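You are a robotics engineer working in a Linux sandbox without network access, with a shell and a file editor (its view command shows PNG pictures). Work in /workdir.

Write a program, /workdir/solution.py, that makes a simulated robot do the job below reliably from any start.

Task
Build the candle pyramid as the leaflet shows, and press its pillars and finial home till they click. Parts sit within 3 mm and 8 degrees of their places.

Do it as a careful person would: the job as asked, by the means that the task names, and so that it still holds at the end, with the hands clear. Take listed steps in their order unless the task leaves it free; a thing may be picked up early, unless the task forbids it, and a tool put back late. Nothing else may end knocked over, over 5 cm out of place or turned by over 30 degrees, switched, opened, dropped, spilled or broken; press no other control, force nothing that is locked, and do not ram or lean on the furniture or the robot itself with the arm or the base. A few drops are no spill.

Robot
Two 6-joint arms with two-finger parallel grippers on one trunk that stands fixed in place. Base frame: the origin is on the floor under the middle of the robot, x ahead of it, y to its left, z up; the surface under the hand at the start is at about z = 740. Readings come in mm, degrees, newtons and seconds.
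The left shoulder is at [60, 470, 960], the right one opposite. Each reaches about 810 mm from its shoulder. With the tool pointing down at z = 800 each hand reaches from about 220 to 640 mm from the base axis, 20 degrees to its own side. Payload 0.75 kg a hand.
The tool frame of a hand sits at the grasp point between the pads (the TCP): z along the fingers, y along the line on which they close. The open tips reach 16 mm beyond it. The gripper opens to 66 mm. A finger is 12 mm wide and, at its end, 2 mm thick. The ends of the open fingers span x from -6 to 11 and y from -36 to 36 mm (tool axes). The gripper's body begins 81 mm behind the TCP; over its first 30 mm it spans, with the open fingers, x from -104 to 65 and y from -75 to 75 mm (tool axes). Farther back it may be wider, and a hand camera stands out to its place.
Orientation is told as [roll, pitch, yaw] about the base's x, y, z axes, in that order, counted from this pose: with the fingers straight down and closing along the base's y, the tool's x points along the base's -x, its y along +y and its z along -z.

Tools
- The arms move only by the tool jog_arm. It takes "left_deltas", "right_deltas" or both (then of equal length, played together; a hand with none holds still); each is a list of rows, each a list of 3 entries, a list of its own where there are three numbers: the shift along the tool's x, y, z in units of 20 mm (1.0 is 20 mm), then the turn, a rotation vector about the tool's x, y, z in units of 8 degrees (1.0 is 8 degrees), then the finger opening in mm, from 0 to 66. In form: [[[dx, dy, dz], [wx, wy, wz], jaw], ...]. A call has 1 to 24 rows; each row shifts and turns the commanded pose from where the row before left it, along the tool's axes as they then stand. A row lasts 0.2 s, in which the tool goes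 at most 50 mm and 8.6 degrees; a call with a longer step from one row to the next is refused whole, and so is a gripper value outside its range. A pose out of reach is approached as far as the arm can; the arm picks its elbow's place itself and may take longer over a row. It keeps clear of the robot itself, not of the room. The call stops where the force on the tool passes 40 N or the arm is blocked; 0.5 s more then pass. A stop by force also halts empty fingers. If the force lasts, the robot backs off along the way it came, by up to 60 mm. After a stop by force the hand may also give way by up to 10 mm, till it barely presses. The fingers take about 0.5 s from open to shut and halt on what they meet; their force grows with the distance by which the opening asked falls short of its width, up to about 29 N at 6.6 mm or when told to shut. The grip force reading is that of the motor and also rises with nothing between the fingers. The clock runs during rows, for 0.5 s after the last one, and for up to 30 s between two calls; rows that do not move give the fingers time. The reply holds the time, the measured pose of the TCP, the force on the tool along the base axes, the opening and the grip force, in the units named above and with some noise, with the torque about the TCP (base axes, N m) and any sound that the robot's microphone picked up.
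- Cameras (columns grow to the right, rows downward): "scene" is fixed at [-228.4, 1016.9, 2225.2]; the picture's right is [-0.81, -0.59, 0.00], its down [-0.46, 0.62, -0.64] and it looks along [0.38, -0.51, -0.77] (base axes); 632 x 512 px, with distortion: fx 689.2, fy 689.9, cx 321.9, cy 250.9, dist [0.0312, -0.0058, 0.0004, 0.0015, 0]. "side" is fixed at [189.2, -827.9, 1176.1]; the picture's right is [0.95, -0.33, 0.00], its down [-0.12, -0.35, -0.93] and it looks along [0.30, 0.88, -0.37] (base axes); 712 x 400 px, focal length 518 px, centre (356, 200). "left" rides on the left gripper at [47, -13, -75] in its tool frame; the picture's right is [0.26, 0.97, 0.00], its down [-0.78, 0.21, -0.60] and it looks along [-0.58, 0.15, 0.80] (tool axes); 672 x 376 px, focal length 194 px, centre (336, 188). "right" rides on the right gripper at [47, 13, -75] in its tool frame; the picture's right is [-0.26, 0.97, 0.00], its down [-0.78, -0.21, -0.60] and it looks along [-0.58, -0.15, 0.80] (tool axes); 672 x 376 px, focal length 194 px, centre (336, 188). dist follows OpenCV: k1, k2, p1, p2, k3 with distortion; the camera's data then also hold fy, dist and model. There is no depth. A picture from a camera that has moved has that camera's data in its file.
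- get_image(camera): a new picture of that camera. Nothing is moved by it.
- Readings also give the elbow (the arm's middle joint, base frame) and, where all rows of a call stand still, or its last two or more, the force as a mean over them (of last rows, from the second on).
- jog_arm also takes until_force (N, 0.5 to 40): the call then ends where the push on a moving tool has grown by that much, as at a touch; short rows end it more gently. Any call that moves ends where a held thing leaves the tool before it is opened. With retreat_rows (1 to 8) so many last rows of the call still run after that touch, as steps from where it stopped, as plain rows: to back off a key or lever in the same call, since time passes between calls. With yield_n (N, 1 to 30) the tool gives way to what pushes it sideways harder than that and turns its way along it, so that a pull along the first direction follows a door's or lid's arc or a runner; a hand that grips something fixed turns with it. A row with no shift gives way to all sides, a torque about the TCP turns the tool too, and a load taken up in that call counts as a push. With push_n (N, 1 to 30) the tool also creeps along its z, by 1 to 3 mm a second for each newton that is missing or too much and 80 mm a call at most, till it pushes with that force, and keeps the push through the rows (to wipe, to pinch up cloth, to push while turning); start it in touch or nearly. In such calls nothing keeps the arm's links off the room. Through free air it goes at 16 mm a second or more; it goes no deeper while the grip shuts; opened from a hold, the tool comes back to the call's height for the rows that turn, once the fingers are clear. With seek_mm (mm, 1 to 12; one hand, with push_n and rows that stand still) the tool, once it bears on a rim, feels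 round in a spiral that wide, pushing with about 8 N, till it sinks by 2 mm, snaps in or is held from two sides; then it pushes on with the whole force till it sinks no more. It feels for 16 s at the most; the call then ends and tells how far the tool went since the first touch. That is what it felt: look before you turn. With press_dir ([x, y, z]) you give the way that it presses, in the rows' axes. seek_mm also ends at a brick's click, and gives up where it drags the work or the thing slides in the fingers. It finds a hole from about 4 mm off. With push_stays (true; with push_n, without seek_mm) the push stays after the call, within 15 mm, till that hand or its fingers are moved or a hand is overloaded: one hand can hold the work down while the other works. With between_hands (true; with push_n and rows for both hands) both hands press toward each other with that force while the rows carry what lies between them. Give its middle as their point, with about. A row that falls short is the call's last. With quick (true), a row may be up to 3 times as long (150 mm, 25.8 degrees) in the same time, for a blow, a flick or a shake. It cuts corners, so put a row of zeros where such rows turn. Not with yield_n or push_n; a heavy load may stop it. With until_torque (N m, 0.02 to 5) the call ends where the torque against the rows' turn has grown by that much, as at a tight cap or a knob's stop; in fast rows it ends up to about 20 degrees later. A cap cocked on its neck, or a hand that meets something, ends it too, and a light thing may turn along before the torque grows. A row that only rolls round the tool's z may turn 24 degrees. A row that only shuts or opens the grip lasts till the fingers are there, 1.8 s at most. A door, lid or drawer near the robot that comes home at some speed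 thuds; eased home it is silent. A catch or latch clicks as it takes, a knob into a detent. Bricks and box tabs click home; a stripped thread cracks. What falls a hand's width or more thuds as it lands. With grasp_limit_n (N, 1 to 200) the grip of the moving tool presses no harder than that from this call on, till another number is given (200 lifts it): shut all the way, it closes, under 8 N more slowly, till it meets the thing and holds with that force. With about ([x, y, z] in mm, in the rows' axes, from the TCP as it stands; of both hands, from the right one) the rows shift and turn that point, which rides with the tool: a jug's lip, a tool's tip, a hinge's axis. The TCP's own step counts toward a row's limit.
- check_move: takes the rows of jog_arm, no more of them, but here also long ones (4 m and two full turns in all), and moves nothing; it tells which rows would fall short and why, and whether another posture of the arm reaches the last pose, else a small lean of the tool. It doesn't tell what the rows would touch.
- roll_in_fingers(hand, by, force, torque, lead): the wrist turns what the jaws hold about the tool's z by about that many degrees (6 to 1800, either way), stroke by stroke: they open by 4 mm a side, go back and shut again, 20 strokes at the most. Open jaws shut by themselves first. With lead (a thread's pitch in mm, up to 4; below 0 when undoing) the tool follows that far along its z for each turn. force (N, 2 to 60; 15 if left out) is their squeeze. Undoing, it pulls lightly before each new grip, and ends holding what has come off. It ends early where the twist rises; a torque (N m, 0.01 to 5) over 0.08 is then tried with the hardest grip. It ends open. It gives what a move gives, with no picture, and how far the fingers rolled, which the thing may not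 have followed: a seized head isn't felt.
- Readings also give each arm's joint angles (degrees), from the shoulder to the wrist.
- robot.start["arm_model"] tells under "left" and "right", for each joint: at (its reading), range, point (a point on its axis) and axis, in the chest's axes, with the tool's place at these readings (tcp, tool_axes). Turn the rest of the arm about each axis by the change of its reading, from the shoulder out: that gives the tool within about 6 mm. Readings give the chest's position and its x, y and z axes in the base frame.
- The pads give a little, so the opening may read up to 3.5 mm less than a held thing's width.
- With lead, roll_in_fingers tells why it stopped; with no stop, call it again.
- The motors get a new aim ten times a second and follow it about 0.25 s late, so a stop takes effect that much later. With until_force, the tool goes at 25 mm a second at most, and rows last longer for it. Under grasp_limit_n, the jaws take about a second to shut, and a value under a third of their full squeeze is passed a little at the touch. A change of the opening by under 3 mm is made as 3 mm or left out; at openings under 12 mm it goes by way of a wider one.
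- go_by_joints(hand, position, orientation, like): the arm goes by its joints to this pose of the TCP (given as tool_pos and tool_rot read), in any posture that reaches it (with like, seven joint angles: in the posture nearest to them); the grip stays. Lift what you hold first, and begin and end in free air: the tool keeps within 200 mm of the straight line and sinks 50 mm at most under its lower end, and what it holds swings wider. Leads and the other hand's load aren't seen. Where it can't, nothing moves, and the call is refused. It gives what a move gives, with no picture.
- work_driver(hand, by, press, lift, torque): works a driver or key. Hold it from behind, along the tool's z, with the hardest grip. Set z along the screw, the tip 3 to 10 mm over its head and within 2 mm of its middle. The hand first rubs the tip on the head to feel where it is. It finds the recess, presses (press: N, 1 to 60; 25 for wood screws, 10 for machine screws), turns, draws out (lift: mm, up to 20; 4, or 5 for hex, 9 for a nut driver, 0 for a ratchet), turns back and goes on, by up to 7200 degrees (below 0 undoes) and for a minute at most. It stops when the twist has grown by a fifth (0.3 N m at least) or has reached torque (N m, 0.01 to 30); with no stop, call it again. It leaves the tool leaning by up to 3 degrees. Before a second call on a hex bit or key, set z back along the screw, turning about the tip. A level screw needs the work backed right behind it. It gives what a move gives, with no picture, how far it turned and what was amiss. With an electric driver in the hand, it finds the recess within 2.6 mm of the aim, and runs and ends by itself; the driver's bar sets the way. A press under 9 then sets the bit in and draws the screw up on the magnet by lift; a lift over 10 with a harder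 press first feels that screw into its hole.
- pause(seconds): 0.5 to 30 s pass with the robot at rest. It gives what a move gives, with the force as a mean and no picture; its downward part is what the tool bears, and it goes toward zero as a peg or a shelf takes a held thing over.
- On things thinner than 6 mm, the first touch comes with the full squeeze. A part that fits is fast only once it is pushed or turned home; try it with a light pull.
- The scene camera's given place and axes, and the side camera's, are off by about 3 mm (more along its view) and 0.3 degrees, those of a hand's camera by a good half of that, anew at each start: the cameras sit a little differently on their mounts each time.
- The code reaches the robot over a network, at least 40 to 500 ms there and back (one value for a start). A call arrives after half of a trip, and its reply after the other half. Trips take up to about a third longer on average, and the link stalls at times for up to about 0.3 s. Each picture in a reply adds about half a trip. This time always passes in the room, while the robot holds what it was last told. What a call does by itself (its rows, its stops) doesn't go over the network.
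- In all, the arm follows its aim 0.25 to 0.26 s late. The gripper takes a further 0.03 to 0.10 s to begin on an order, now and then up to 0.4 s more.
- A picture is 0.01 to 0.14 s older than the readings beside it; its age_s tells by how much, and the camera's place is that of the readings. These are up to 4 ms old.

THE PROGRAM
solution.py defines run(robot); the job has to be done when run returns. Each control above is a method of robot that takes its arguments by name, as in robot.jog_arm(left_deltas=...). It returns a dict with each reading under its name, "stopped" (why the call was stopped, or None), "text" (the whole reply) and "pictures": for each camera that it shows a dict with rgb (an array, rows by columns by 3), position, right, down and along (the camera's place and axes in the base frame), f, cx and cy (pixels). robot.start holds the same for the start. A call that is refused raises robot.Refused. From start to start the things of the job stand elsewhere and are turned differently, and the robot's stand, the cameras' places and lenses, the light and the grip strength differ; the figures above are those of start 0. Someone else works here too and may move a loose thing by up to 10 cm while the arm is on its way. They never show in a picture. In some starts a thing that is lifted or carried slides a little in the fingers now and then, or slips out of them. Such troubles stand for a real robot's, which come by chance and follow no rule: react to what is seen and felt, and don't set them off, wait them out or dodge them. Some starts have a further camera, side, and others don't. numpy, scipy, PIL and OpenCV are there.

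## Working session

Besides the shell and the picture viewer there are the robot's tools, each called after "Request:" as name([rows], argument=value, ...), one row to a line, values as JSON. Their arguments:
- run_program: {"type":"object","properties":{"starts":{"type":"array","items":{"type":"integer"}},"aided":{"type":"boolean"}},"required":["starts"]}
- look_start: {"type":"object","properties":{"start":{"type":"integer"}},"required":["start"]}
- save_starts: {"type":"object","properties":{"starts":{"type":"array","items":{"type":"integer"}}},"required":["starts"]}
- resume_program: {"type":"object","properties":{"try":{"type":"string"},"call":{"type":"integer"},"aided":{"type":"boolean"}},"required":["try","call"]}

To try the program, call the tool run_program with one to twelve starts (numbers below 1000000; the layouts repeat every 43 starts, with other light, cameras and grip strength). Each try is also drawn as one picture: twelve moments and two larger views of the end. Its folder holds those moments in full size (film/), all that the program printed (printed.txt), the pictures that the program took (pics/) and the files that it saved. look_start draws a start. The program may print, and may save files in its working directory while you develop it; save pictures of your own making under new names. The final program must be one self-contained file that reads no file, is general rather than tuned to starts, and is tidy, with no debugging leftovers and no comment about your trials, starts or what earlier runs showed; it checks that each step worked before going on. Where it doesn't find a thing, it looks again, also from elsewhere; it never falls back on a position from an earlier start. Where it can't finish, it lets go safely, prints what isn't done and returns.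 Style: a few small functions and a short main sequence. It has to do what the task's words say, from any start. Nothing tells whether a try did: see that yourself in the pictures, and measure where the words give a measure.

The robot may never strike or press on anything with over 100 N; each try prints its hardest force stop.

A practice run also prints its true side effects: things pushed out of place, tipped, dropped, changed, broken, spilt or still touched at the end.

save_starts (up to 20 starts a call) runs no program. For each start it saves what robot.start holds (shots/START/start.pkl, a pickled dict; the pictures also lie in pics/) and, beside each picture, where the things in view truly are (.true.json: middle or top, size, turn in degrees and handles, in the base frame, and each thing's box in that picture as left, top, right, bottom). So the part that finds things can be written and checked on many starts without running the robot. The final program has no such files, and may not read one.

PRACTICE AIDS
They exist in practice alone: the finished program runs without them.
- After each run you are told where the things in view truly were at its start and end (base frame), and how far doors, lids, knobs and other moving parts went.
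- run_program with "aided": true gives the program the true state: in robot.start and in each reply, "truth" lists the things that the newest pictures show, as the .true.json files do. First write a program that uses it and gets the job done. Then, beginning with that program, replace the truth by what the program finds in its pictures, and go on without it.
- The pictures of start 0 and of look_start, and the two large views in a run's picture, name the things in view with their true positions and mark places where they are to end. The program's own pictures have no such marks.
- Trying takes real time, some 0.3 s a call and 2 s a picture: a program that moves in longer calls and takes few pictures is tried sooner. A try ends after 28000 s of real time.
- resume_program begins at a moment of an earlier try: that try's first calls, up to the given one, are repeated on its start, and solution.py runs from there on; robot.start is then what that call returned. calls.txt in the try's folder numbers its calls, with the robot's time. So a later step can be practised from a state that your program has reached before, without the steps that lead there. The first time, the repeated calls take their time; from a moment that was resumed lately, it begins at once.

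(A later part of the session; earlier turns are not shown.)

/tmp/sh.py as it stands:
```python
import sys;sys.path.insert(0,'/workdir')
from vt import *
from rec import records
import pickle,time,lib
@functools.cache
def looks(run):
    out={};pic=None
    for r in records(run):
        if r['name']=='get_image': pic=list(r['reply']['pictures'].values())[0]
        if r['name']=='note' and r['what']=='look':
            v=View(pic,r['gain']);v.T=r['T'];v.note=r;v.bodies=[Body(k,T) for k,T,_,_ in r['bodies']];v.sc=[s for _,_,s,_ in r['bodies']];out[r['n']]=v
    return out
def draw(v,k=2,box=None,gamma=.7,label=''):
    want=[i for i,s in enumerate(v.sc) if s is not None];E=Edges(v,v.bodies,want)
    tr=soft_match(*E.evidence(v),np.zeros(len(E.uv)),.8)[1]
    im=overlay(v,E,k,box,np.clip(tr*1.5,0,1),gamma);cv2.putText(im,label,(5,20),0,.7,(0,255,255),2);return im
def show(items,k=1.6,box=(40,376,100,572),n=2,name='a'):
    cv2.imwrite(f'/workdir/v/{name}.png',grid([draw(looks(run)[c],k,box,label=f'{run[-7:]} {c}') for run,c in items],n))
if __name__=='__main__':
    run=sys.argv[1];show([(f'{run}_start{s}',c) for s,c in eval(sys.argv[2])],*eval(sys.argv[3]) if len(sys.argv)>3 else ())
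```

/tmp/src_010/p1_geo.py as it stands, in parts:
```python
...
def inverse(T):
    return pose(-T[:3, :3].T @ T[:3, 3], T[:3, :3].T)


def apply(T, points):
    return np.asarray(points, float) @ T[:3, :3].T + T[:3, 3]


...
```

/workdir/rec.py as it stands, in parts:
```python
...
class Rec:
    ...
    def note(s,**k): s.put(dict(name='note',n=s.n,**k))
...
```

```bash
cd /workdir/runs && awk '/STEP hub/{p=1} p' 012_start29/out.txt | grep -v "None stops so far: [0-9]*$" | cut -c1-170 | head -230
```

```text
[226 295 1670] STEP hub 1
[226 295 1670] PLAN hub left 1.09 [-0.  0. 11.] [-0.17 -0.37 -0.91] [ -31.   24.  127.   39.   39. -121.]
[229 304 1700]    doubted ('finial', 37, 0.13)
[229 304 1700]   near hub (334, 0.6272667076517161) [  8.56  10.46 -32.04   0.05  -0.55  -0.13]
[229 304 1700] moved? hub (334, 0.6272667076517161) 0.63 -> 0.31 [  0.19   0.13  -0.02   0.36   0.26 -29.58]
[231 307 1713]   near hub (380, 0.5537832857479535) [  5.01   3.11 -14.36   0.02  -0.41   0.06]
[231 307 1713] moved? hub (380, 0.5537832857479535) 0.55 -> 0.29 [  0.15   0.03   0.01   0.35   0.33 -28.69]
[232 310 1720]   close [ 1.56 -1.05 -0.1   0.22 -0.13 -0.19]
[233 312 1728]   width 52.2 54.2
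[235 313 1738]    doubted ('finial', 91, 0.22)
[235 313 1738]   held (389, 0.5367807610033092) [-1.08 -0.06 -0.01 -0.65  1.15 -0.04] 52.2 None
[235 313 1738]   carry 0 [-49.  27.  82.   0.  49.  -7.]
[237 319 1777]   held (382, 0.5141958331685007) [ 0.01  0.    0.13  0.18 -0.39  0.  ] 52.2 (68, 0.4029786797897162)
[237 319 1778] moved? base (358, 0.3825998064700802) 0.42 -> 0.43 [-0.02  0.13  0.   -0.   -0.    0.22]
[237 319 1778] moved? spindle (68, 0.4029786797897162) 0.4 -> 0.43 [ 5.35  0.77 -1.6   0.46 -2.78  1.28]
[239 320 1791]   held (382, 0.501335572544173) [-0.04  0.02  0.1   0.07 -0.13 -0.02] 52.2 (38, 0.3118382501469533)
[239 320 1791] moved? spindle (38, 0.3118382501469533) 0.31 -> 0.36 [ 4.82  1.4  -0.9   0.66 -2.23 -2.24]
[239 320 1791]   hover [ 0.68 -0.03  4.42] [0.33 0.25 0.27]
[241 322 1804]   held (382, 0.48053993895020003) [-0.02  0.02  0.05 -0.02 -0.02 -0.03] 52.2 (19, 0.3472348122925201)
[241 322 1804] moved? base (396, 0.4036529002922304) 0.42 -> 0.42 [-0.1   0.12 -0.   -0.   -0.    0.07]
[241 322 1804] moved? spindle (19, 0.3472348122925201) 0.35 -> 0.48 [ 0.86 -0.38 -0.22 -0.65  0.22  1.13]
[241 322 1804]   hover [ 1.03 -0.96  2.52] [-0.02  0.92 -1.21]
[242 324 1813]   hover [0.65 0.58 1.12] [0.02 0.35 0.05]
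[243 325 1819]   hover [-0.19 -0.05  2.17] [ 0.12 -0.18  0.11]
[244 326 1829]   peck (0, 0) [-1.   -2.68 -0.45] [-0.7  0.9  9.1]
[246 328 1841]   held (385, 0.4985602563182843) [-0.03  0.01  0.05  0.06 -0.09  0.04] 52.2 (42, 0.3466893655008243)
[246 328 1841] moved? base (393, 0.3954213349774977) 0.43 -> 0.44 [ 0.27 -0.08 -0.    0.   -0.   -0.2 ]
[246 328 1841] moved? spindle (42, 0.3466893655008243) 0.35 -> 0.57 [ 0.96  0.56 -0.15  0.79 -0.75  0.55]
[246 328 1841]   hover [-0.3   2.45  6.06] [ 0.41 -0.88 -1.03]
[248 330 1852]   held (383, 0.47748293182475327) [-0.01  0.01  0.04  0.03 -0.06  0.02] 52.2 (16, 0.4317560971206667)
[248 330 1852] moved? base (417, 0.4057187667181304) 0.43 -> 0.43 [ 0.11 -0.01  0.   -0.   -0.   -0.12]
[248 330 1852]   hover [0.95 1.43 1.15] [ 0.32  0.24 -0.04]
[249 332 1859]   hover [-0.52 -0.37  3.46] [-0.18 -0.05 -0.07]
[250 333 1869]   peck (0, 0) [ 0.67 -0.66 -7.86] [ 0.3 -0.2  0.4]
[251 334 1877]   down [ 2.55 -0.87  0.04 -0.24 -0.47  0.72] [-0.8  0.   6.7]
[252 334 1879]   held (376, 0.49855049049005296) [ 0.01  0.01  0.02  0.05 -0.18  0.04] 52.2 (24, 0.428132169299084)
[252 334 1880] moved? base (399, 0.41545021356097195) 0.45 -> 0.45 [ 0.08  0.15 -0.   -0.   -0.   -0.19]
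[252 334 1880] moved? turntable (129, 0.6178651846541017) 0.59 -> 0.6 [ 0.01  0.01  0.   -0.03 -0.04  0.25]
[255 338 1898] moved? base (383, 0.4180516835678948) 0.51 -> 0.51 [ 0.04  0.01 -0.   -0.   -0.   -0.08]
[255 338 1898] moved? spindle (18, 0.4130358670237673) 0.61 -> 0.61 [-0.27 -0.33 -0.04 -0.13  0.12  0.01]
[255 338 1898] moved? hub (330, 0.6199246500293327) 0.62 -> 0.32 [ -0.04  -0.18  -0.05  -0.55  -0.69 -30.44]
[255 338 1898]   left (330, 0.6199246500293327) True
[255 338 1898] SITS hub [ 0.68 -2.37 -0.63  1.63]
[255 338 1898] STEP vane 1
[255 338 1899] PLAN vane left 5.63 [ 8.  0. 12.] [-0.21  0.3  -0.93] [ -0.  38. 104.  28.  67. -75.]
[257 343 1919]   near vane (175, 0.49058283705993494) [-14.18  17.25 -29.62   0.16   0.78   0.16]
[259 344 1929]    doubted ('left board', 340, 0.15)
[259 344 1929]   near vane (195, 0.43865417743837654) [ -6.91   8.62 -14.1    0.17   0.35   0.04]
[260 347 1936]   close [ 0.56  0.95  0.96 -0.26  0.15 -0.2 ]
[261 348 1941]   width 5.2 5
[263 350 1950]    doubted ('left board', 361, 0.22)
[263 350 1950]   held (208, 0.5696816736057946) [-1.42  0.47  0.66  0.03  0.39  0.14] 3.8 None
[263 350 1950]   carry 1 [-48.  27.  74.  -3.  67.  -0.]
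[265 356 1980]   held (209, 0.45352486232383676) [-0.42  0.11  0.76  0.37 -0.   -0.01] 3.8 (134, 0.635898942001045)
[265 356 1980] moved? base (326, 0.3127432500177245) 0.44 -> 0.44 [ 0.05  0.01  0.   -0.   -0.   -0.12]
[265 356 1980] moved? hub (134, 0.635898942001045) 0.64 -> 0.33 [  0.01  -0.11   0.02   0.1   -0.94 -33.38]
[267 358 1990]   held (207, 0.45805350267435496) [-0.21  0.06  0.28  0.15  0.09 -0.01] 3.8 (121, 0.5853751972673427)
[267 358 1990] moved? base (356, 0.33847509152124766) 0.44 -> 0.44 [-0.06  0.01  0.   -0.   -0.    0.11]
[267 358 1990] moved? hub (121, 0.5853751972673427) 0.59 -> 0.32 [ -0.05  -0.2   -0.03  -0.21  -0.71 -27.98]
[267 358 1990]   hover [-0.   -0.31  4.28] [-0.07  0.46  0.26]
[269 360 2001]   held (206, 0.45213003725075274) [-0.01 -0.04 -0.25  0.35  0.4  -0.08] 3.8 (116, 0.5495304776344145)
[269 360 2001] moved? base (354, 0.35091442273966317) 0.44 -> 0.44 [ 0.17  0.18  0.   -0.   -0.    0.1 ]
[269 360 2001] moved? hub (116, 0.5495304776344145) 0.55 -> 0.31 [  0.01   0.15   0.07  -0.37  -0.71 -28.76]
[269 360 2001]   hover [0.36 0.2  2.4 ] [-0.    0.49 -0.06]
[270 362 2016]   peck (0, 0) [-1.21  1.33  0.11] [-3.1  3.  15.3]
[272 364 2030]   held (210, 0.4727965632436658) [-0.06 -0.04 -0.15  0.33  0.31 -0.09] 3.8 (124, 0.411686241508138)
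[272 364 2030] moved? base (332, 0.3397506101363965) 0.4 -> 0.43 [ 0.14 -0.61  0.    0.   -0.    0.33]
[272 364 2030] moved? turntable (155, 0.578177517145184) 0.5 -> 0.54 [ 0.    0.02 -0.01  0.01 -0.02  1.27]
[272 364 2030] moved? hub (124, 0.411686241508138) 0.41 -> 0.31 [  0.56  -0.76  -0.11   0.19  -0.24 -30.38]
[272 364 2030] moved? hub (124, 0.411686241508138) 0.41 -> 0.64 [-0.38 -0.82  0.41  0.18 -0.69  1.96]
[272 364 2030]   hover [ 1.41 -2.09  6.4 ] [-0.61  1.   -1.8 ]
[274 366 2042]    doubted ('yoke', 18, 0.15)
[274 366 2042]   held (212, 0.4266436295930805) [-0.01 -0.05 -0.23  0.32  0.29 -0.05] 3.8 (114, 0.5540517358770369)
[274 366 2042] moved? base (341, 0.3527170244798584) 0.44 -> 0.44 [-0.02  0.13  0.    0.   -0.    0.27]
[274 366 2042] moved? turntable (163, 0.5909595122534622) 0.57 -> 0.56 [ 0.02  0.03 -0.02  0.05 -0.06  0.94]
[274 366 2042] moved? hub (114, 0.5540517358770369) 0.55 -> 0.31 [ -0.07  -0.09  -0.04  -0.07  -0.78 -30.51]
[274 366 2042]   hover [0.73 0.04 1.16] [ 0.42  0.89 -0.15]
[275 368 2055]   hover [-0.86 -0.64  3.09] [-0.12 -0.02 -0.15]
[276 369 2062]   hover [-0.83  0.32  2.83] [-0.2  -0.09 -0.17]
[277 370 2068]   hover [ 1.61 -0.6   1.41] [0.26 0.1  0.19]
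[278 371 2077]   hover [-0.66  0.49  0.92] [-0.01 -0.03 -0.05]
[279 372 2087]   peck (0, 0) [-0.11 -0.36 -7.5 ] [-0.3  0.2  0.7]
[280 374 2100]   down [ 1.03 -0.97 -0.87 -0.23 -0.42  0.17] [-0.2  0.   5.8]
[281 374 2103]    doubted ('yoke', 22, 0.24)
[281 374 2103]   held (198, 0.45150023855903226) [ 0.   -0.02 -0.1   0.06  0.17 -0.04] 3.8 (65, 0.4051829112534624)
[281 374 2103] moved? base (386, 0.37560352203810937) 0.43 -> 0.44 [ 0.04  0.04  0.   -0.   -0.    0.21]
[281 374 2103] moved? hub (65, 0.4051829112534624) 0.41 -> 0.38 [  0.01  -0.06  -0.09   0.52  -0.8  -30.89]
[281 374 2103] moved? hub (65, 0.4051829112534624) 0.41 -> 0.43 [ 0.18  0.03 -0.31  1.15 -1.19  4.27]
[284 377 2130]    doubted ('yoke', 30, 0.15)
[284 377 2130] moved? base (405, 0.37300082379982974) 0.48 -> 0.48 [-0.01  0.1   0.   -0.   -0.   -0.02]
[284 377 2130]   left (184, 0.528046177181764) True
[284 377 2130] SITS vane [-1.07 -0.29 -0.58  1.74]
[284 377 2130] STEP vane 2
[284 377 2132] PLAN vane left 1.79 [16.  0. 12.] [-0.21  0.15 -0.97] [ -1.  53.  59.  12.  62. -94.]
[286 385 2155]   near vane (201, 0.5376258492355733) [  3.39   7.3  -35.6    0.28   0.09   0.19]
[288 387 2164]   near vane (222, 0.5676062085272422) [  2.85   3.68 -15.87  -0.18  -0.47  -0.03]
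[290 390 2171]   close [-0.36  2.75  1.43 -0.46 -0.17 -0.19]
[291 392 2179]   width 6.1 5
[293 393 2196]    doubted ('vane', 148, 0.02) ('vane', 234, 0.02) ('vane', 346, 0.02) ('vane', 286, 0.01) ('left board', 309, 0.04)
[293 393 2196]   held (221, 0.5187714550988655) [ 0.9   1.91  0.65  0.   -0.68  2.37] 5.8 None
[293 393 2196]   carry 0 [-42.  34.  63. -14.  79.  64.]
[296 402 2279]    doubted ('base', 250, 0.09) ('turntable', 98, 0.01) ('hub', 48, 0.01) ('vane', 191, 0.02) ('vane', 223, 0.19) ('right board', 177, 0.11) ('pillar', 52, 
[296 402 2279] moved? vane (223, 0.18836225586037922) 0.19 -> 0.38 [ -5.    -2.08  -4.67  12.57 -21.05  -2.58]
[296 402 2279]   held (224, 0.3794209912368952) [ -3.01  -2.88  11.55  12.57 -21.05  -2.58] 6.4 (48, 0.014220415665099462)
[296 402 2280] moved? base (250, 0.09147978403641542) 0.06 -> 0.09 [-2.91 -4.18 -0.    0.   -0.    4.25]
[296 402 2280] moved? base (250, 0.09147978403641542) 0.06 -> 0.09 [-2.91 -4.18 -0.    0.   -0.    4.25]
[296 402 2280] TROUBLE vane 2 the base isn't where it was
[299 407 2337]    doubted ('base', 187, 0.18) ('hub', 81, 0.18) ('vane', 209, 0.06) ('left board', 144, 0.02)
[299 407 2338] moved? base (187, 0.18244110638492275) 0.23 -> 0.25 [-1.04 -0.72  0.   -0.   -0.    0.61]
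[301 410 2365]    doubted ('base', 79, 0.02) ('vane', 215, 0.02) ('left board', 524, 0.02)
[301 410 2365] moved? base (79, 0.021225802029650336) 0.02 -> 0.02 [-0.29  0.99 -0.    0.   -0.   -0.03]
[303 413 2385]    doubted ('vane', 49, 0.01) ('vane', 215, 0.07)
[303 413 2385] moved? base (319, 0.3595793362880381) 0.3 -> 0.31 [-0.19 -0.34 -0.    0.   -0.    0.26]
[303 413 2385] STEP vane 2
[303 413 2385]   carry 4 [-47.  33.  66.   1.  68. 117.]
[306 421 2437]    doubted ('base', 326, 0.11) ('vane', 219, 0.14) ('pillar', 40, 0.06) ('left board', 85, 0.02) ('yoke', 121, 0.18)
[306 421 2437] moved? vane (219, 0.14419257252173606) 0.14 -> 0.27 [-1.18  1.99 -3.82 -7.93 -8.42 -1.28]
[306 421 2437] moved? vane (219, 0.14419257252173606) 0.14 -> 0.26 [-2.26  2.35 -1.97 -8.35 -8.5  -1.37]
[306 421 2437] moved? vane (219, 0.14419257252173606) 0.14 -> 0.26 [-0.95  2.13 -1.71 -7.6  -4.51 -1.25]
[306 421 2437] moved? vane (219, 0.14419257252173606) 0.14 -> 0.41 [ -1.86   1.59 -12.65  -9.93 -39.02  -1.45]
[306 421 2437]   held (198, 0.40512734821310864) [-13.33   3.51  13.95  -9.93 -39.    -1.46] 6.4 (41, 0.37190700435142054)
[306 421 2437] moved? base (326, 0.11190074316783964) 0.25 -> 0.27 [ 0.09 -0.6   0.    0.   -0.   -0.15]
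[306 421 2438] moved? base (326, 0.11190074316783964) 0.25 -> 0.27 [ 0.09 -0.6   0.    0.   -0.   -0.15]
[306 421 2438] TROUBLE vane 2 the base isn't where it was
[309 427 2477]    doubted ('base', 181, 0.02) ('hub', 49, 0.22) ('vane', 45, 0.0) ('vane', 181, 0.05) ('left board', 160, 0.0) ('yoke', 39, 0.1)
[309 427 2477] moved? base (181, 0.022088925412905042) 0.07 -> 0.09 [ 0.3  -2.44 -0.   -0.    0.   -0.04]
[311 430 2499]    doubted ('base', 38, 0.0) ('vane', 181, 0.04) ('left board', 525, 0.01)
[311 430 2499] moved? base (38, 0.0038912287170714535) 0.0 -> 0.0 [ 5.28 -1.16  0.    0.    0.   -0.02]
[313 434 2522]    doubted ('vane', 45, 0.01) ('vane', 181, 0.03)
[313 434 2522] moved? base (183, 0.3253658557168728) 0.25 -> 0.25 [ 0.27 -0.88  0.    0.   -0.   -0.59]
[313 434 2522] STEP vane 2
[313 434 2522]   carry 2 [-36.  33.  80. -60.  60. -86.]
[315 438 2553]    doubted ('vane', 181, 0.03) ('yoke', 44, 0.09)
[315 438 2554] moved? vane (181, 0.033223847110776576) 0.03 -> 0.4 [ 2.39  0.57  2.9   1.17  0.6  -3.97]
[315 438 2554]   held (193, 0.40275577926406564) [ 2.82 -2.3   2.56  1.18  0.62 -3.97] 3.8 (0, 0.0)
[317 440 2565] moved? vane (194, 0.3997766010107741) 0.4 -> 0.4 [ 0.13 -0.16 -0.41 -0.05 -0.19  0.11]
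[317 440 2565]   held (194, 0.3997766010107741) [ 0.06 -0.1  -0.24 -0.02 -0.13  0.06] 3.8 (1, 0.03305135857840577)
[317 440 2565]   hover [-2.62  0.45  4.62] [0.36 0.39 0.2 ]
[319 442 2577] moved? vane (194, 0.40459577868864544) 0.4 -> 0.41 [-0.04 -0.08 -0.11  0.03  0.    0.07]
[319 442 2577]   held (194, 0.40459577868864544) [-0.04 -0.03 -0.05 -0.01  0.02  0.03] 3.8 (1, 0.654609700960299)
[319 442 2577]   hover [-1.72  0.27  2.18] [0.24 0.2  0.41]
[320 444 2586]   hover [0.12 0.77 2.53] [-0.23 -0.03  0.12]
[321 444 2592]   hover [-0.12  0.28  2.48] [0.09 0.48 0.47]
[322 446 2601]   peck (0, 0) [1.98 1.71 2.29] [0.3 2.3 9. ]
[324 448 2613] moved? vane (194, 0.4024289367234469) 0.4 -> 0.4 [-0.07 -0.04 -0.03 -0.01  0.03  0.01]
[324 448 2613]   held (194, 0.4024289367234469) [-0.04 -0.03 -0.03 -0.01 -0.07 -0.02] 3.8 (0, 0.0)
[324 448 2613]   hover [-1.24 -0.38  5.51] [0.09 0.52 0.48]
[326 450 2625] moved? vane (194, 0.4063453127531241) 0.41 -> 0.39 [-0.15 -0.02  0.2  -0.02  0.14 -0.  ]
[326 450 2625]   held (194, 0.4063453127531241) [-0.01  0.   -0.02 -0.03 -0.01  0.03] 3.8 (1, 0.04267247321802783)
[326 450 2625]   hover [-0.32  0.14  3.07] [0.15 0.36 0.31]
[327 451 2637]   peck (0, 0) [1.91 1.03 2.01] [0.3 0.9 8.7]
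[329 453 2647] moved? vane (194, 0.39773787861800464) 0.4 -> 0.39 [ 0.32 -0.03 -0.22 -0.13 -0.32 -0.1 ]
[329 453 2647]   held (194, 0.39773787861800464) [-0.01 -0.02 -0.02  0.   -0.01 -0.01] 3.8 (1, 0.09671834443839956)
[329 453 2647]   hover [-1.93 -0.95  6.84] [0.06 0.11 0.1 ]
[331 455 2660] moved? vane (194, 0.39070701953859766) 0.39 -> 0.39 [ 0.    0.   -0.    0.    0.   -0.03]
[331 455 2660]   held (194, 0.39070701953859766) [-0.01 -0.   -0.   -0.02 -0.03  0.01] 3.8 (1, 0.050707263849411405)
[331 455 2660]   hover [-0.78  0.19  2.15] [-0.17  0.09 -0.15]
[332 456 2671]   hover [0.06 0.59 2.65] [-0.04 -0.12 -0.17]
[333 458 2682]   peck (1, 0) [2.7  1.51 1.88] [0.1 2.3 8.1]
[335 460 2694] moved? vane (195, 0.3998304368765715) 0.4 -> 0.4 [-0.14  0.01  0.23 -0.07  0.13 -0.06]
[335 460 2694]   held (195, 0.3998304368765715) [-0.03 -0.01  0.03 -0.04 -0.13 -0.06] 3.8 (0, 0.0)
[335 460 2694]   hover [-0.78 -0.82  5.68] [0.43 0.29 0.24]
[337 462 2713] moved? vane (195, 0.40663965071506447) 0.41 -> 0.41 [-0.04 -0.04 -0.07  0.06  0.03  0.09]
[337 462 2713]   held (195, 0.40663965071506447) [ 0.02  0.   -0.   -0.02 -0.04  0.02] 3.8 (0, 0.0)
[337 462 2713]   hover [-1.19 -0.44  2.1 ] [ 0.46  0.27 -0.03]
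[338 463 2728]   hover [-0.22  0.35  2.26] [ 0.06 -0.11  0.17]
[339 465 2745]   peck (-1, 0) [0.55 2.06 2.22] [ 0.   2.7 10.3]
[341 466 2757] moved? vane (195, 0.38887520561043043) 0.39 -> 0.39 [ 0.13 -0.01 -0.32 -0.01 -0.16 -0.03]
[341 466 2757]   held (195, 0.38887520561043043) [-0.01 -0.04 -0.01  0.02 -0.12 -0.08] 3.8 (0, 0.0)
[341 466 2757]   hover [-0.81 -1.39  6.35] [0.2  0.21 0.17]
[343 468 2771] moved? vane (196, 0.40115741579896086) 0.4 -> 0.4 [ 0.03 -0.02 -0.07  0.02 -0.04  0.04]
[343 468 2771]   held (196, 0.40115741579896086) [ 0.01 -0.    0.    0.   -0.04  0.02] 3.8 (2, 0.0040319714005416915)
[343 468 2771]   hover [ 0.53 -0.08  3.45] [-0.15 -0.33 -0.3 ]
[344 470 2785]   peck (0, 1) [2.3  2.55 1.96] [ 1.4  0.7 10.9]
[346 472 2799] moved? vane (195, 0.39547513223216957) 0.4 -> 0.4 [-0.15  0.03  0.17 -0.    0.15 -0.03]
[346 472 2799]   held (195, 0.39547513223216957) [-0.03 -0.   -0.03  0.   -0.05  0.01] 3.8 (0, 0.0)
[346 472 2799]   hover [-1.76  0.22  6.55] [0.03 0.11 0.17]
[348 474 2813] moved? vane (196, 0.40364457253332015) 0.4 -> 0.4 [ 0.08 -0.06 -0.18  0.   -0.11  0.09]
[348 474 2813]   held (196, 0.40364457253332015) [ 0.01  0.01 -0.02 -0.   -0.04  0.04] 3.8 (1, 0.0016202162048778055)
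[348 474 2813]   hover [-1.65  0.1   2.25] [ 0.11 -0.03 -0.07]
[349 475 2822]   hover [0.21 0.79 2.64] [-0.11  0.15  0.13]
[350 476 2829]   hover [-0.18  0.59  2.54] [ 0.03 -0.08  0.16]
[351 478 2840]   peck (0, -1) [1.41 0.34 2.12] [0.2 1.2 8.3]
[353 479 2852] moved? vane (195, 0.3828115366685445) 0.38 -> 0.39 [-0.13  0.02  0.12  0.01  0.13 -0.03]
[353 479 2852]   held (195, 0.3828115366685445) [-0.02 -0.02  0.02  0.01 -0.07 -0.05] 3.8 (0, 0.0)
[353 479 2852]   hover [-1.39 -1.03  6.3 ] [ 0.13  0.01 -0.1 ]
[355 481 2870] moved? vane (195, 0.38704847370196566) 0.39 -> 0.39 [ 0.12 -0.   -0.17 -0.04 -0.12 -0.03]
[355 481 2870]   held (195, 0.38704847370196566) [-0.01  0.01 -0.02 -0.01 -0.01  0.01] 3.8 (1, 0.013350036419515035)
[355 481 2870]   hover [ 0.14 -0.54  3.5 ] [-0.15 -0.04 -0.27]
[356 483 2881]   hover [-0.01  0.93  2.98] [-0.   -0.21  0.04]
[357 484 2890]   hover [ 0.14 -1.59  2.8 ] [ 0.07  0.3  -0.38]
[358 485 2899]   hover [ 0.08 -0.73  2.95] [ 0.01  0.12 -0.15]
[359 486 2908]   peck (2, 0) [3.46 0.22 1.97] [1.1 2.  8.9]
[361 488 2923] moved? vane (192, 0.39387591917330417) 0.39 -> 0.4 [-0.15  0.07  0.28 -0.07  0.15 -0.15]
[361 488 2923]   held (192, 0.39387591917330417) [-0.09 -0.01  0.02  0.   -0.05 -0.04] 3.8 (0, 0.0)
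[361 488 2923]   hover [-1.97 -0.68  6.02] [0.26 0.12 0.17]
[363 490 2938] moved? vane (192, 0.40770538781892984) 0.41 -> 0.41 [ 0.08 -0.   -0.08 -0.05 -0.08 -0.04]
[363 490 2938]   held (192, 0.40770538781892984) [-0.01  0.   -0.02 -0.    0.01  0.01] 3.8 (1, 0.0015119884208454689)
[363 490 2938]   hover [-0.61  0.61  2.68] [-0.1  -0.02 -0.06]
[364 491 2949]   hover [-0.47 -0.17  2.62] [0.14 0.05 0.04]
[365 493 2959]   peck (-2, 0) [-0.27  2.    2.23] [0.5 2.  9.2]
[365 493 2959] TROUBLE vane 2 it doesn't go in
[366 494 2969] STEP vane 2
[366 494 2969]   carry 2 [-35.  33.  79. -60.  62. -82.]
[368 496 2977] moved? vane (192, 0.3915343154831354) 0.39 -> 0.39 [ 0.15  0.   -0.2  -0.04 -0.17 -0.03]
[368 496 2977]   held (192, 0.3915343154831354) [-0.04  0.01  0.   -0.02 -0.05 -0.  ] 3.8 (0, 0.0)
[370 497 2991] moved? vane (191, 0.3882089015639968) 0.39 -> 0.39 [-0.08 -0.02  0.07  0.05  0.06  0.08]
[370 497 2991]   held (191, 0.3882089015639968) [-0.01  0.01  0.01  0.   -0.03  0.06] 3.8 (1, 0.002975806556794547)
[370 497 2991]   hover [-0.31 -0.48  5.75] [ 0.4   0.16 -0.23]
[372 499 3007] moved? vane (192, 0.39032790898083863) 0.39 -> 0.39 [-0.06  0.    0.1   0.03  0.06  0.03]
[372 499 3007]   held (192, 0.39032790898083863) [-0.    0.    0.01  0.01  0.01  0.02] 3.8 (1, 0.002781544835373942)
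[372 499 3007]   hover [-0.33 -1.18  2.03] [-0.12  0.23 -0.14]
[373 501 3020]   hover [ 0.4  -0.53  2.48] [-0.22  0.24 -0.11]
[374 502 3029]   hover [-0.21  0.91  2.59] [ 0.01 -0.31  0.34]
[375 503 3044]   hover [0.78 0.63 3.62] [-0.3  -0.37  0.07]
[376 504 3056]   hover [-0.03  0.55  3.  ] [-0.22 -0.14  0.06]
[377 505 3068]   peck (0, 0) [1.32 1.27 2.12] [-0.7  2.   9.6]
[379 506 3083] moved? vane (192, 0.39862578513410685) 0.4 -> 0.39 [ 0.2  -0.   -0.12 -0.09 -0.21 -0.08]
[379 506 3083]   held (192, 0.39862578513410685) [-0.06 -0.01  0.05 -0.01 -0.17 -0.07] 3.8 (1, 0.013254544155621498)
[379 506 3083]   hover [-1.08 -1.37  4.63] [0.54 0.28 0.15]
[381 508 3101] moved? vane (192, 0.4123996046927713) 0.41 -> 0.41 [-0.12 -0.02  0.14  0.03  0.1   0.07]
[381 508 3101]   held (192, 0.4123996046927713) [ 0.   -0.01  0.01  0.01 -0.   -0.02] 3.8 (1, 0.009933358709925354)
[381 508 3101]   hover [-0.25  0.62  3.54] [-0.08 -0.25  0.01]
[382 510 3113]   hover [ 0.12 -0.1   2.62] [0.03 0.12 0.11]
[383 511 3123]   peck (0, 0) [1.42 1.13 1.8 ] [-0.2  1.2  8.4]
[385 513 3140] moved? vane (192, 0.3903846249964913) 0.39 -> 0.39 [ 0.13  0.   -0.18 -0.02 -0.14 -0.03]
[385 513 3140]   held (192, 0.3903846249964913) [-0.01 -0.01  0.01 -0.   -0.07 -0.04] 3.8 (1, 0.04550125060626945)
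[385 513 3140]   hover [-0.85 -1.03  5.63] [ 0.38  0.18 -0.07]
[387 515 3156] moved? vane (192, 0.39575612794583465) 0.4 -> 0.39 [ 0.09 -0.02 -0.03 -0.   -0.1   0.03]
[387 515 3156]   held (192, 0.39575612794583465) [ 0.    0.01  0.01 -0.   -0.03  0.01] 3.8 (1, 0.01067552409911277)
```

```bash
cd /tmp && export OMP_NUM_THREADS=1 OPENBLAS_NUM_THREADS=1 && python3 sh.py 012 "[(29,237),(29,241),(29,255),(29,265),(29,269),(29,284)]" "(1.7,(40,376,130,542),2)"
```

```text
(no output)
```

View /workdir/v/a.png

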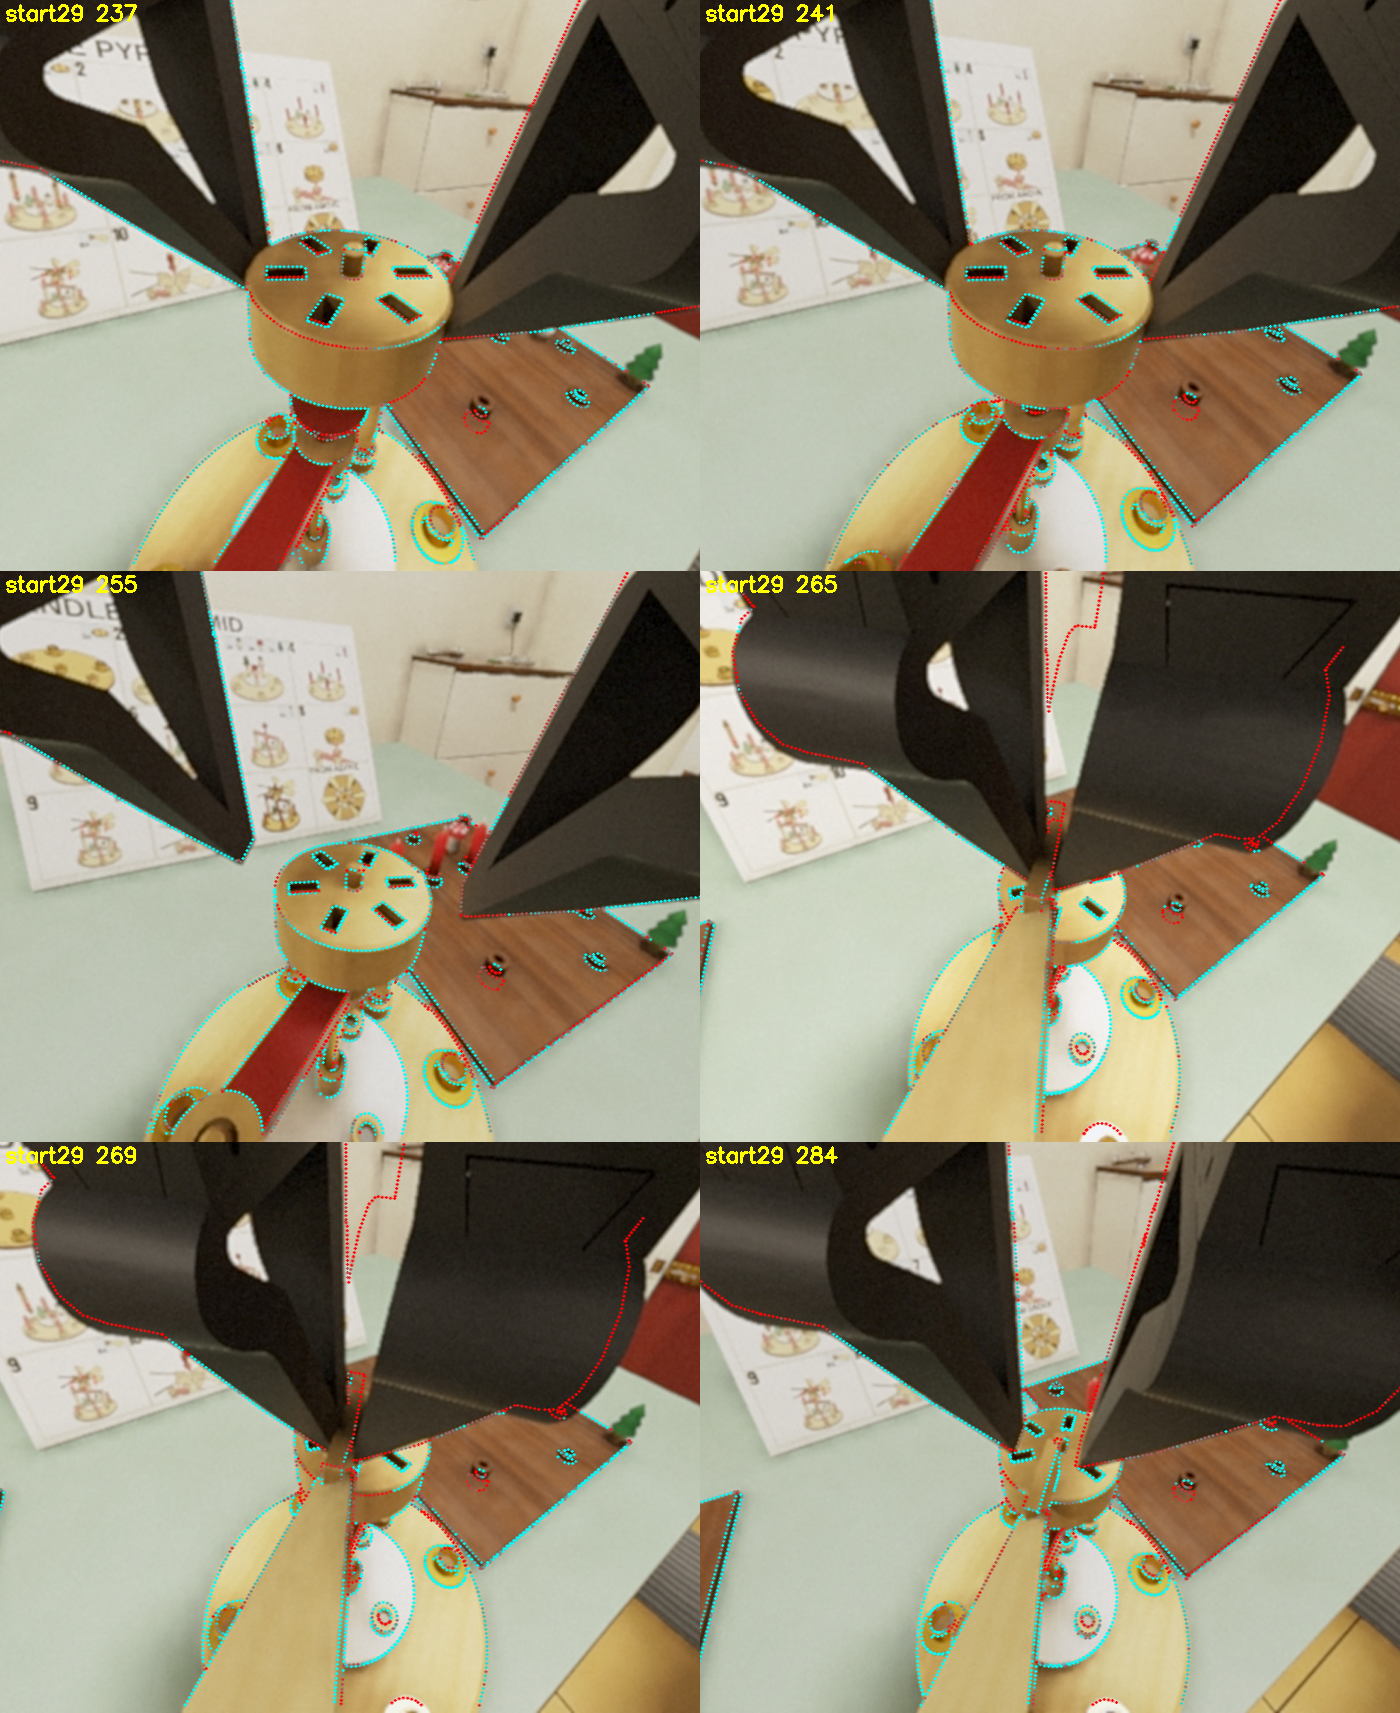

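```bash
cd /tmp && export OMP_NUM_THREADS=1 OPENBLAS_NUM_THREADS=1 && cat > t30.py <<'E'
from sh import *
for s,c in [(29,269),(29,319),(29,293),(3,320)]:
    L=looks(f'012_start{s}');c=min(L,key=lambda k:abs(k-c));v=L[c]
    held=[b for b,x in zip(v.bodies,v.note['bodies']) if x[3]]
    if held: print(s,c,held[0].kind,'cam in part',apply(inverse(held[0].T),v.T[:3,3]),'tool x',held[0].T[:3,:3].T@v.note['tool'][:3,0])
E
python3 t30.py; python3 sh.py 012 "[(29,319),(29,293),(29,288),(29,259)]" "(1.5,(20,376,110,562),2)"; awk '/STEP vane 1/{p=1} p' /workdir/runs/012_start3/out.txt | grep -v "None stops so far: [0-9]*$\|moved?" | cut -c1-150 | head -40
```

```text
29 269 vane cam in part [72.5  14.68 82.32] tool x [ 0.97 -0.01 -0.23]
29 319 vane cam in part [-20.12  13.13 101.68] tool x [0.66 0.01 0.75]
29 293 vane cam in part [75.66 14.48 84.26] tool x [ 0.98  0.04 -0.19]
3 319 hub cam in part [ 31.13 -38.31  96.25] tool x [ 0.42 -0.91 -0.03]
[326 489 2469] STEP vane 1
[326 489 2469] PLAN vane left 2.5 [ 8. -0. 12.] [-0.21  0.3  -0.93] [-17.  47.  80. -39.  37. -51.]
[328 494 2483]    doubted ('finial', 40, 0.12)
[328 494 2483]   near vane (174, 0.6166485207677275) [  7.48 -17.54 -29.9   -0.16  -0.16  -0.53]
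[330 497 2488]   near vane (190, 0.627388159700177) [  5.14  -6.07 -13.75  -0.4   -0.04   0.  ]
[331 499 2492]   close [-0.4   1.09 -0.65  0.05  0.08  0.09]
[332 500 2495]   width 3.9 5
[334 502 2502]   held (66, 0.43932214631218164) [ 0.6  -0.31 -1.16  1.14 -0.69  0.72] 3.9 None
[334 502 2502]   carry 0 [-64.  33.  66.  11.  78. 100.]
[337 511 2529]   held (67, 0.37846639278029465) [ 0.18  0.04 -0.52  0.28  0.31 -0.05] 3.9 (209, 0.5100266258290409)
[339 513 2536]   held (69, 0.38166980379491433) [ 0.15  0.01 -0.22  0.1   0.07  0.01] 3.9 (235, 0.5467021286800922)
[339 513 2536]   hover [1.33 0.51 7.72] [-0.13  0.27 -0.01]
[341 516 2545]   held (68, 0.40855053975851185) [ 0.03  0.02 -0.1   0.06  0.1   0.  ] 3.9 (245, 0.48094988127808785)
[341 516 2545]   hover [0.99 0.67 2.86] [ 0.06 -0.12  0.03]
[342 518 2554]   hover [1.06 0.32 2.72] [-0.01 -0.03 -0.12]
[343 519 2559]   hover [0.39 0.96 2.68] [-0.21  0.03 -0.36]
[344 520 2564]   hover [0.08 0.03 2.56] [ 0.02 -0.11  0.18]
[345 522 2570]   peck (0, 0) [5.14 4.63 0.77] [-0.7 -3.7 14.8]
[347 523 2580]   held (69, 0.3535586807329118) [ 0.02  0.01 -0.06  0.03  0.04  0.  ] 3.9 (224, 0.39788534953347704)
[347 523 2580]   hover [-0.57 -2.37  6.56] [-0.59  1.75 -3.74]
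[349 525 2589]    doubted ('hub', 241, 0.07)
[349 525 2589]   held (69, 0.33674910802974833) [ 0.01 -0.01 -0.03  0.02  0.08  0.02] 3.9 (241, 0.0727093793729921)
[349 525 2590]   hover [-1.33 -2.54  4.06] [-1.02  1.99 -0.48]
[350 528 2601]   hover [0.82 0.69 3.86] [-0.23  0.06 -0.08]
[351 529 2607]   hover [1.43 1.65 3.3 ] [-0.35 -0.5   0.03]
[352 530 2613]   hover [1.54 0.58 3.54] [-0.14  0.1  -0.06]
[353 531 2618]   hover [0.04 1.24 3.85] [-0.04 -0.18 -0.26]
[354 532 2623]   hover [-0.53 -0.46  3.85] [-0.28 -0.35 -0.15]
[355 534 2631]   peck (0, 0) [1.37 2.99 2.96] [-1.7 -2.4 14.6]
[357 535 2641]    doubted ('hub', 228, 0.08)
[357 535 2641]   held (68, 0.40847329142226374) [-0.    0.01  0.03 -0.03  0.04 -0.01] 3.9 (228, 0.07774018086770247)
[357 535 2641]   hover [-0.81 -3.    3.72] [  1.28  -1.18 -12.37]
[359 538 2652]    doubted ('hub', 235, 0.13) ('yoke', 195, 0.26)
[359 538 2652]   held (67, 0.3632236092778885) [-0.05  0.02 -0.   -0.04  0.06 -0.04] 3.9 (235, 0.12995012783863572)
[359 538 2652]   hover [-1.53 -2.78  3.24] [ 0.05  0.46 -0.34]
[360 540 2664]   hover [-0.28  0.02  3.08] [-0.06  0.25  0.32]
[361 542 2673]   peck (1, 0) [1.23 2.46 2.31] [ 0.8 -2.5 12. ]
[363 543 2683]    doubted ('hub', 222, 0.15) ('yoke', 194, 0.26)
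[363 543 2684]   held (70, 0.35756639663720174) [-0.04  0.03  0.03  0.04  0.03 -0.02] 3.9 (222, 0.14872300360208618)
[363 543 2684]   hover [-2.04 -4.11  6.01] [  0.05   1.08 -14.37]
```

View /workdir/v/a.png

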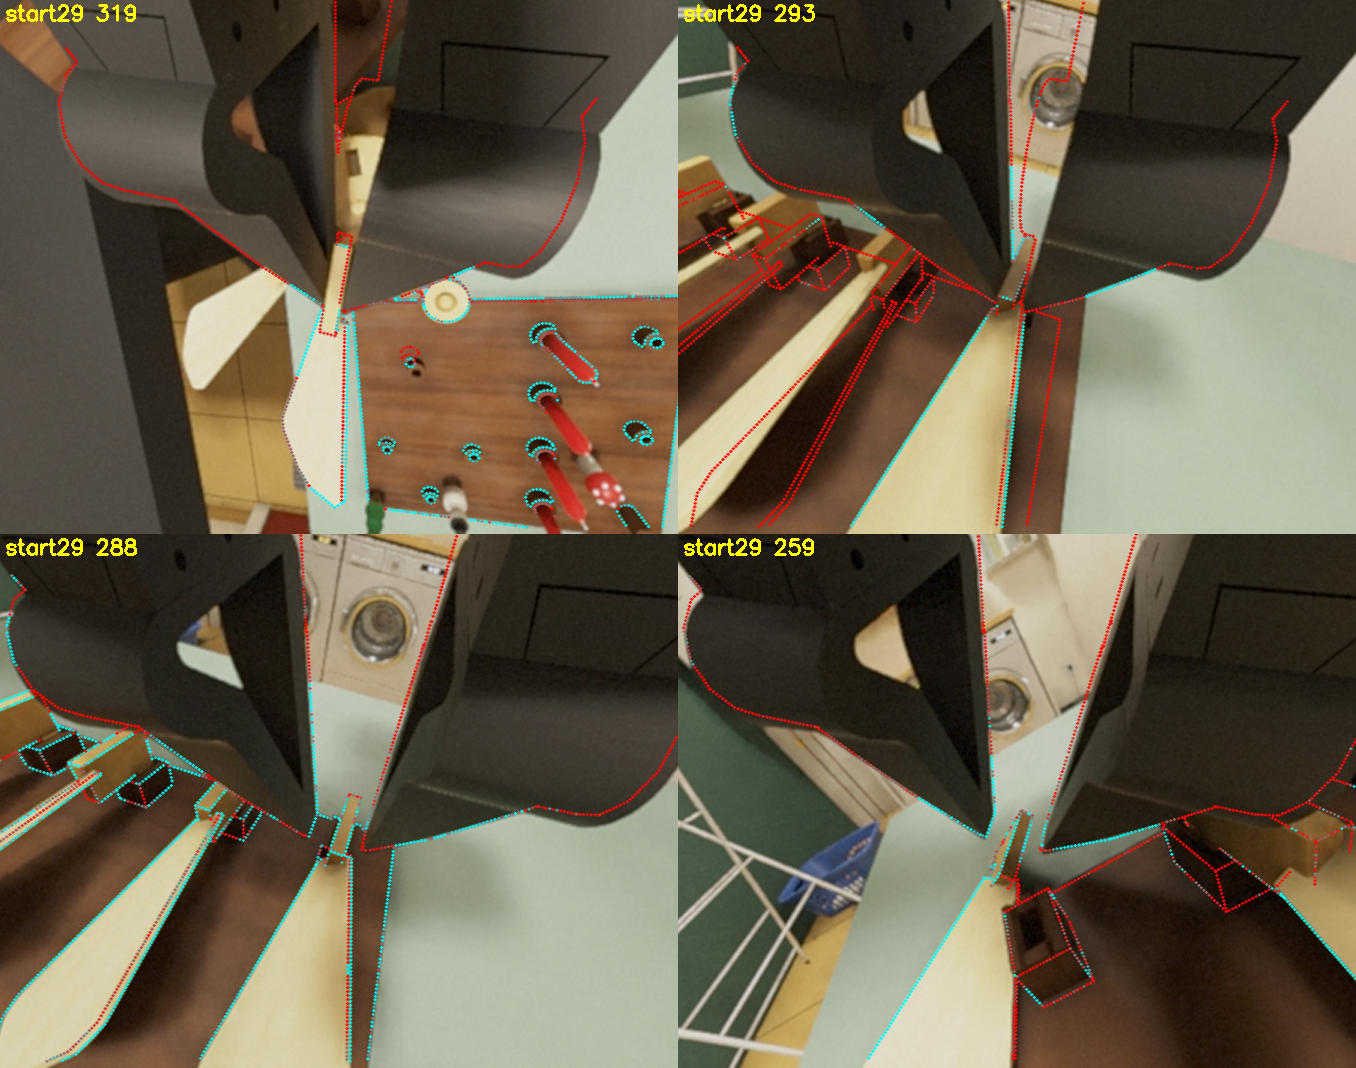

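```bash
cd /workdir/runs && for s in 3 12 19 26 29; do awk -v s=$s '/STEP/{k=$5} /peck|down/{$1="";$2="";$3=""; if (n[k]++<5) print s,k,$0}' 012_start$s/out.txt; done | cut -c1-110 | sed 's/  */ /g' | sort -k2,2 -s | head -90
```

```text
3 hub peck (0, 0) [-1.45 1.78 -2.43] [ 2.2 -1.9 13.6]
3 hub peck (0, 0) [-0.48 -0.16 -6.52] [ 0.3 -1.5 1.8]
3 hub down [ 0.28 -1.2 -1.1 -0.29 -0.34 0.48] [ 1.7 -3.7 10.7]
19 hub peck (0, 0) [ 1.09 2.49 -0.16] [ 0.2 -0.7 11.1]
19 hub peck (0, 0) [ 0.09 -0.39 -7.92] [ 0.6 -1.3 0.8]
19 hub down [ 1.41 -2.21 1.2 -0.54 -0.6 0.05] [ 0.7 -0.4 9.6]
29 hub peck (0, 0) [-1. -2.68 -0.45] [-0.7 0.9 9.1]
29 hub peck (0, 0) [ 0.67 -0.66 -7.86] [ 0.3 -0.2 0.4]
29 hub down [ 2.55 -0.87 0.04 -0.24 -0.47 0.72] [-0.8 0. 6.7]
3 pillar peck (0, 0) [ 0.98 -0.1 -6.33] [0.3 1.2 1.6]
3 pillar down [ 2.43 3.84 1.69 0.51 -0.45 0.17] [-0.2 -1.7 4.8]
3 pillar peck (0, 0) [-0.56 0.26 -8.51] [0.8 1.3 1.6]
3 pillar down [ 2.24 3.11 1.15 0.57 -0.38 0.07] [-1.9 -2. 9.2]
12 pillar peck (0, 0) [-0.64 -0.62 -6.44] [-0.4 0.8 1.9]
12 pillar down [ 1.12 2.52 2.84 0.76 -0.14 0.13] [-0.4 -0.7 5.9]
12 pillar peck (0, 0) [4.12 2.36 0.87] [-0.2 0.3 8.6]
12 pillar peck (0, 0) [ 1.75 0.01 -5.94] [0.3 1.4 1.7]
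12 pillar down [ 3.79 4.54 2.66 0.99 -0.49 0.15] [-0.2 -0.1 6. ]
19 pillar peck (0, 0) [-0.8 0.02 -6.75] [0.8 0.5 1.6]
19 pillar down [ 1.15 2.56 2.42 0.51 -0.2 -0.03] [-0.4 -0.9 6.4]
19 pillar peck (0, 0) [ 0.05 0.26 -6.48] [0.5 0.4 1.5]
19 pillar down [ 2.28 3.85 3.12 0.98 -0.5 0.3 ] [-0.5 -2.4 8.3]
26 pillar peck (0, 0) [ 0.23 -0.42 -6.57] [1.3 0.7 2.3]
26 pillar down [ 1.18 2.51 2.26 0.62 -0.3 -0.06] [0.4 0.4 6.2]
26 pillar peck (0, 0) [ 0.43 -0.56 -8.31] [-1.2 -0.4 0.8]
26 pillar down [ 2.58 2.12 1.97 0.31 -0.39 0.11] [-0.2 0.6 5.5]
29 pillar peck (0, 0) [ 4.01 2.12 -0.25] [-0.1 -0.5 7.3]
29 pillar peck (0, 0) [ 0.21 -0.05 -6.46] [0.4 0.2 1.6]
29 pillar down [ 2. 2.41 1.6 0.33 -0.46 -0.23] [-0.7 0.5 5.1]
29 pillar peck (0, 0) [-0.04 0.12 -7.25] [-0.7 0.4 2.4]
29 pillar down [ 1.84 3.22 2.31 0.69 -0.43 0. ] [ 0.2 -0.4 6.4]
3 spindle peck (0, 0) [ 0.72 -0.83 -7.9 ] [ 0.2 -0.1 1.7]
3 spindle peck (0, 0) [ 0.92 0.77 -8.34] [-0.5 -0.1 0.9]
3 spindle down [ 1.78 2.49 0.78 0.33 -0.23 -0.09] [1.3 1. 7. ]
19 spindle peck (0, 0) [ 6.24 -1.18 1.79] [ 1.8 2.3 10.7]
19 spindle peck (0, 0) [-0.89 0.17 -6.74] [0.6 0.2 0.3]
19 spindle peck (0, 0) [-0.38 0.32 -5.78] [-0.5 -1.7 1.3]
19 spindle down [ 0.65 1.73 1.56 0.45 -0.35 0.19] [-2.5 -4. 9.5]
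26 spindle peck (0, 0) [ 1.75 -0.02 -2.65] [3.5 6.2 1.7]
26 spindle peck (0, 0) [ 0.86 0.3 -6.03] [0.4 0.7 1.6]
26 spindle peck (0, 0) [ 1.47 1.11 -6.56] [0.8 0.3 1.7]
26 spindle down [ 3.31 4.31 1.12 0.62 -0.5 0.05] [ 0.7 -0.4 5.1]
26 spindle peck (0, 0) [-0.28 0.41 -6.26] [0.2 2.4 1.6]
29 spindle peck (0, 0) [ 0.19 0.62 -5.59] [5.3 7.5 2.3]
29 spindle peck (0, 0) [-0.17 -0.4 -6.93] [0.1 0.9 1.9]
29 spindle down [ 0.99 2.53 1.64 0.63 -0.13 0.06] [-2. -2.6 10.3]
3 turntable peck (0, 0) [-0.31 0.04 -5.89] [ 0.5 -1.2 1.5]
3 turntable down [ 0.3 0.34 -0.6 0.17 -0.01 -0.2 ] [-1. -4.2 6.8]
12 turntable peck (0, 0) [-0.13 0.27 -6.61] [0.5 1.6 2.1]
12 turntable down [ 0.43 0.45 -0.91 0.3 0.17 0. ] [-1.9 -3.6 7.7]
19 turntable peck (0, 0) [-0.23 -0.59 -6.95] [-1.1 0. 2.1]
19 turntable down [ 0.47 0.2 -0.42 0.04 0.08 -0.19] [-0.2 -0.9 4.9]
26 turntable peck (0, 0) [-0.25 0.03 -5.03] [0.2 1.5 2.3]
26 turntable down [ 0.16 0.29 -0.48 0.17 -0.36 0.31] [-0.4 -1. 6. ]
29 turntable peck (0, 0) [-0.23 -0.06 -5.37] [-0.1 0.8 2. ]
29 turntable down [ 0.47 0.27 -0.38 0.2 -0.17 -0.17] [-2.4 -3.1 5.6]
3 vane peck (0, 0) [5.14 4.63 0.77] [-0.7 -3.7 14.8]
3 vane peck (0, 0) [1.37 2.99 2.96] [-1.7 -2.4 14.6]
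3 vane peck (1, 0) [1.23 2.46 2.31] [ 0.8 -2.5 12. ]
3 vane peck (-1, 0) [-1.99 -0.18 2.57] [ 3.6 -7.8 8.3]
29 vane peck (0, 0) [-1.21 1.33 0.11] [-3.1 3. 15.3]
29 vane peck (0, 0) [-0.11 -0.36 -7.5 ] [-0.3 0.2 0.7]
29 vane down [ 1.03 -0.97 -0.87 -0.23 -0.42 0.17] [-0.2 0. 5.8]
29 vane peck (0, 0) [1.98 1.71 2.29] [0.3 2.3 9. ]
29 vane peck (0, 0) [1.91 1.03 2.01] [0.3 0.9 8.7]
3 yoke peck (0, 0) [ 1.19 0.04 -5.65] [ 0.8 -1. 1.2]
3 yoke down [ 1.22 -1.6 -2.64 0.15 0.09 -0.03] [-0.3 -0.1 3.1]
19 yoke peck (0, 0) [ 0.01 0.16 -6.49] [-0.2 -0.2 1.6]
19 yoke down [ 0.74 -0.44 -0.76 -0.04 -0.02 -0.2 ] [-1.2 -0.1 6.4]
26 yoke peck (0, 0) [ 0.17 0.53 -5.78] [ 1.1 -1.6 2.9]
26 yoke down [ 1.44 -1.38 -1.26 -0.68 -0.16 -0.24] [ 1.1 -1. 4. ]
29 yoke peck (0, 0) [-0.07 0.46 -8.81] [ 0.3 -0.5 1.5]
29 yoke down [ 0.71 -0.17 -0.7 -0.14 0.17 -0.19] [ 0.1 1. 12.8]
```

```bash
cd /tmp && export OMP_NUM_THREADS=1 OPENBLAS_NUM_THREADS=1 && python3 sh.py 012 "[(3,330),(3,334),(3,337),(3,341),(3,347),(3,357)]" "(3,(110,300,220,450),2)"
```

```text
(no output)
```

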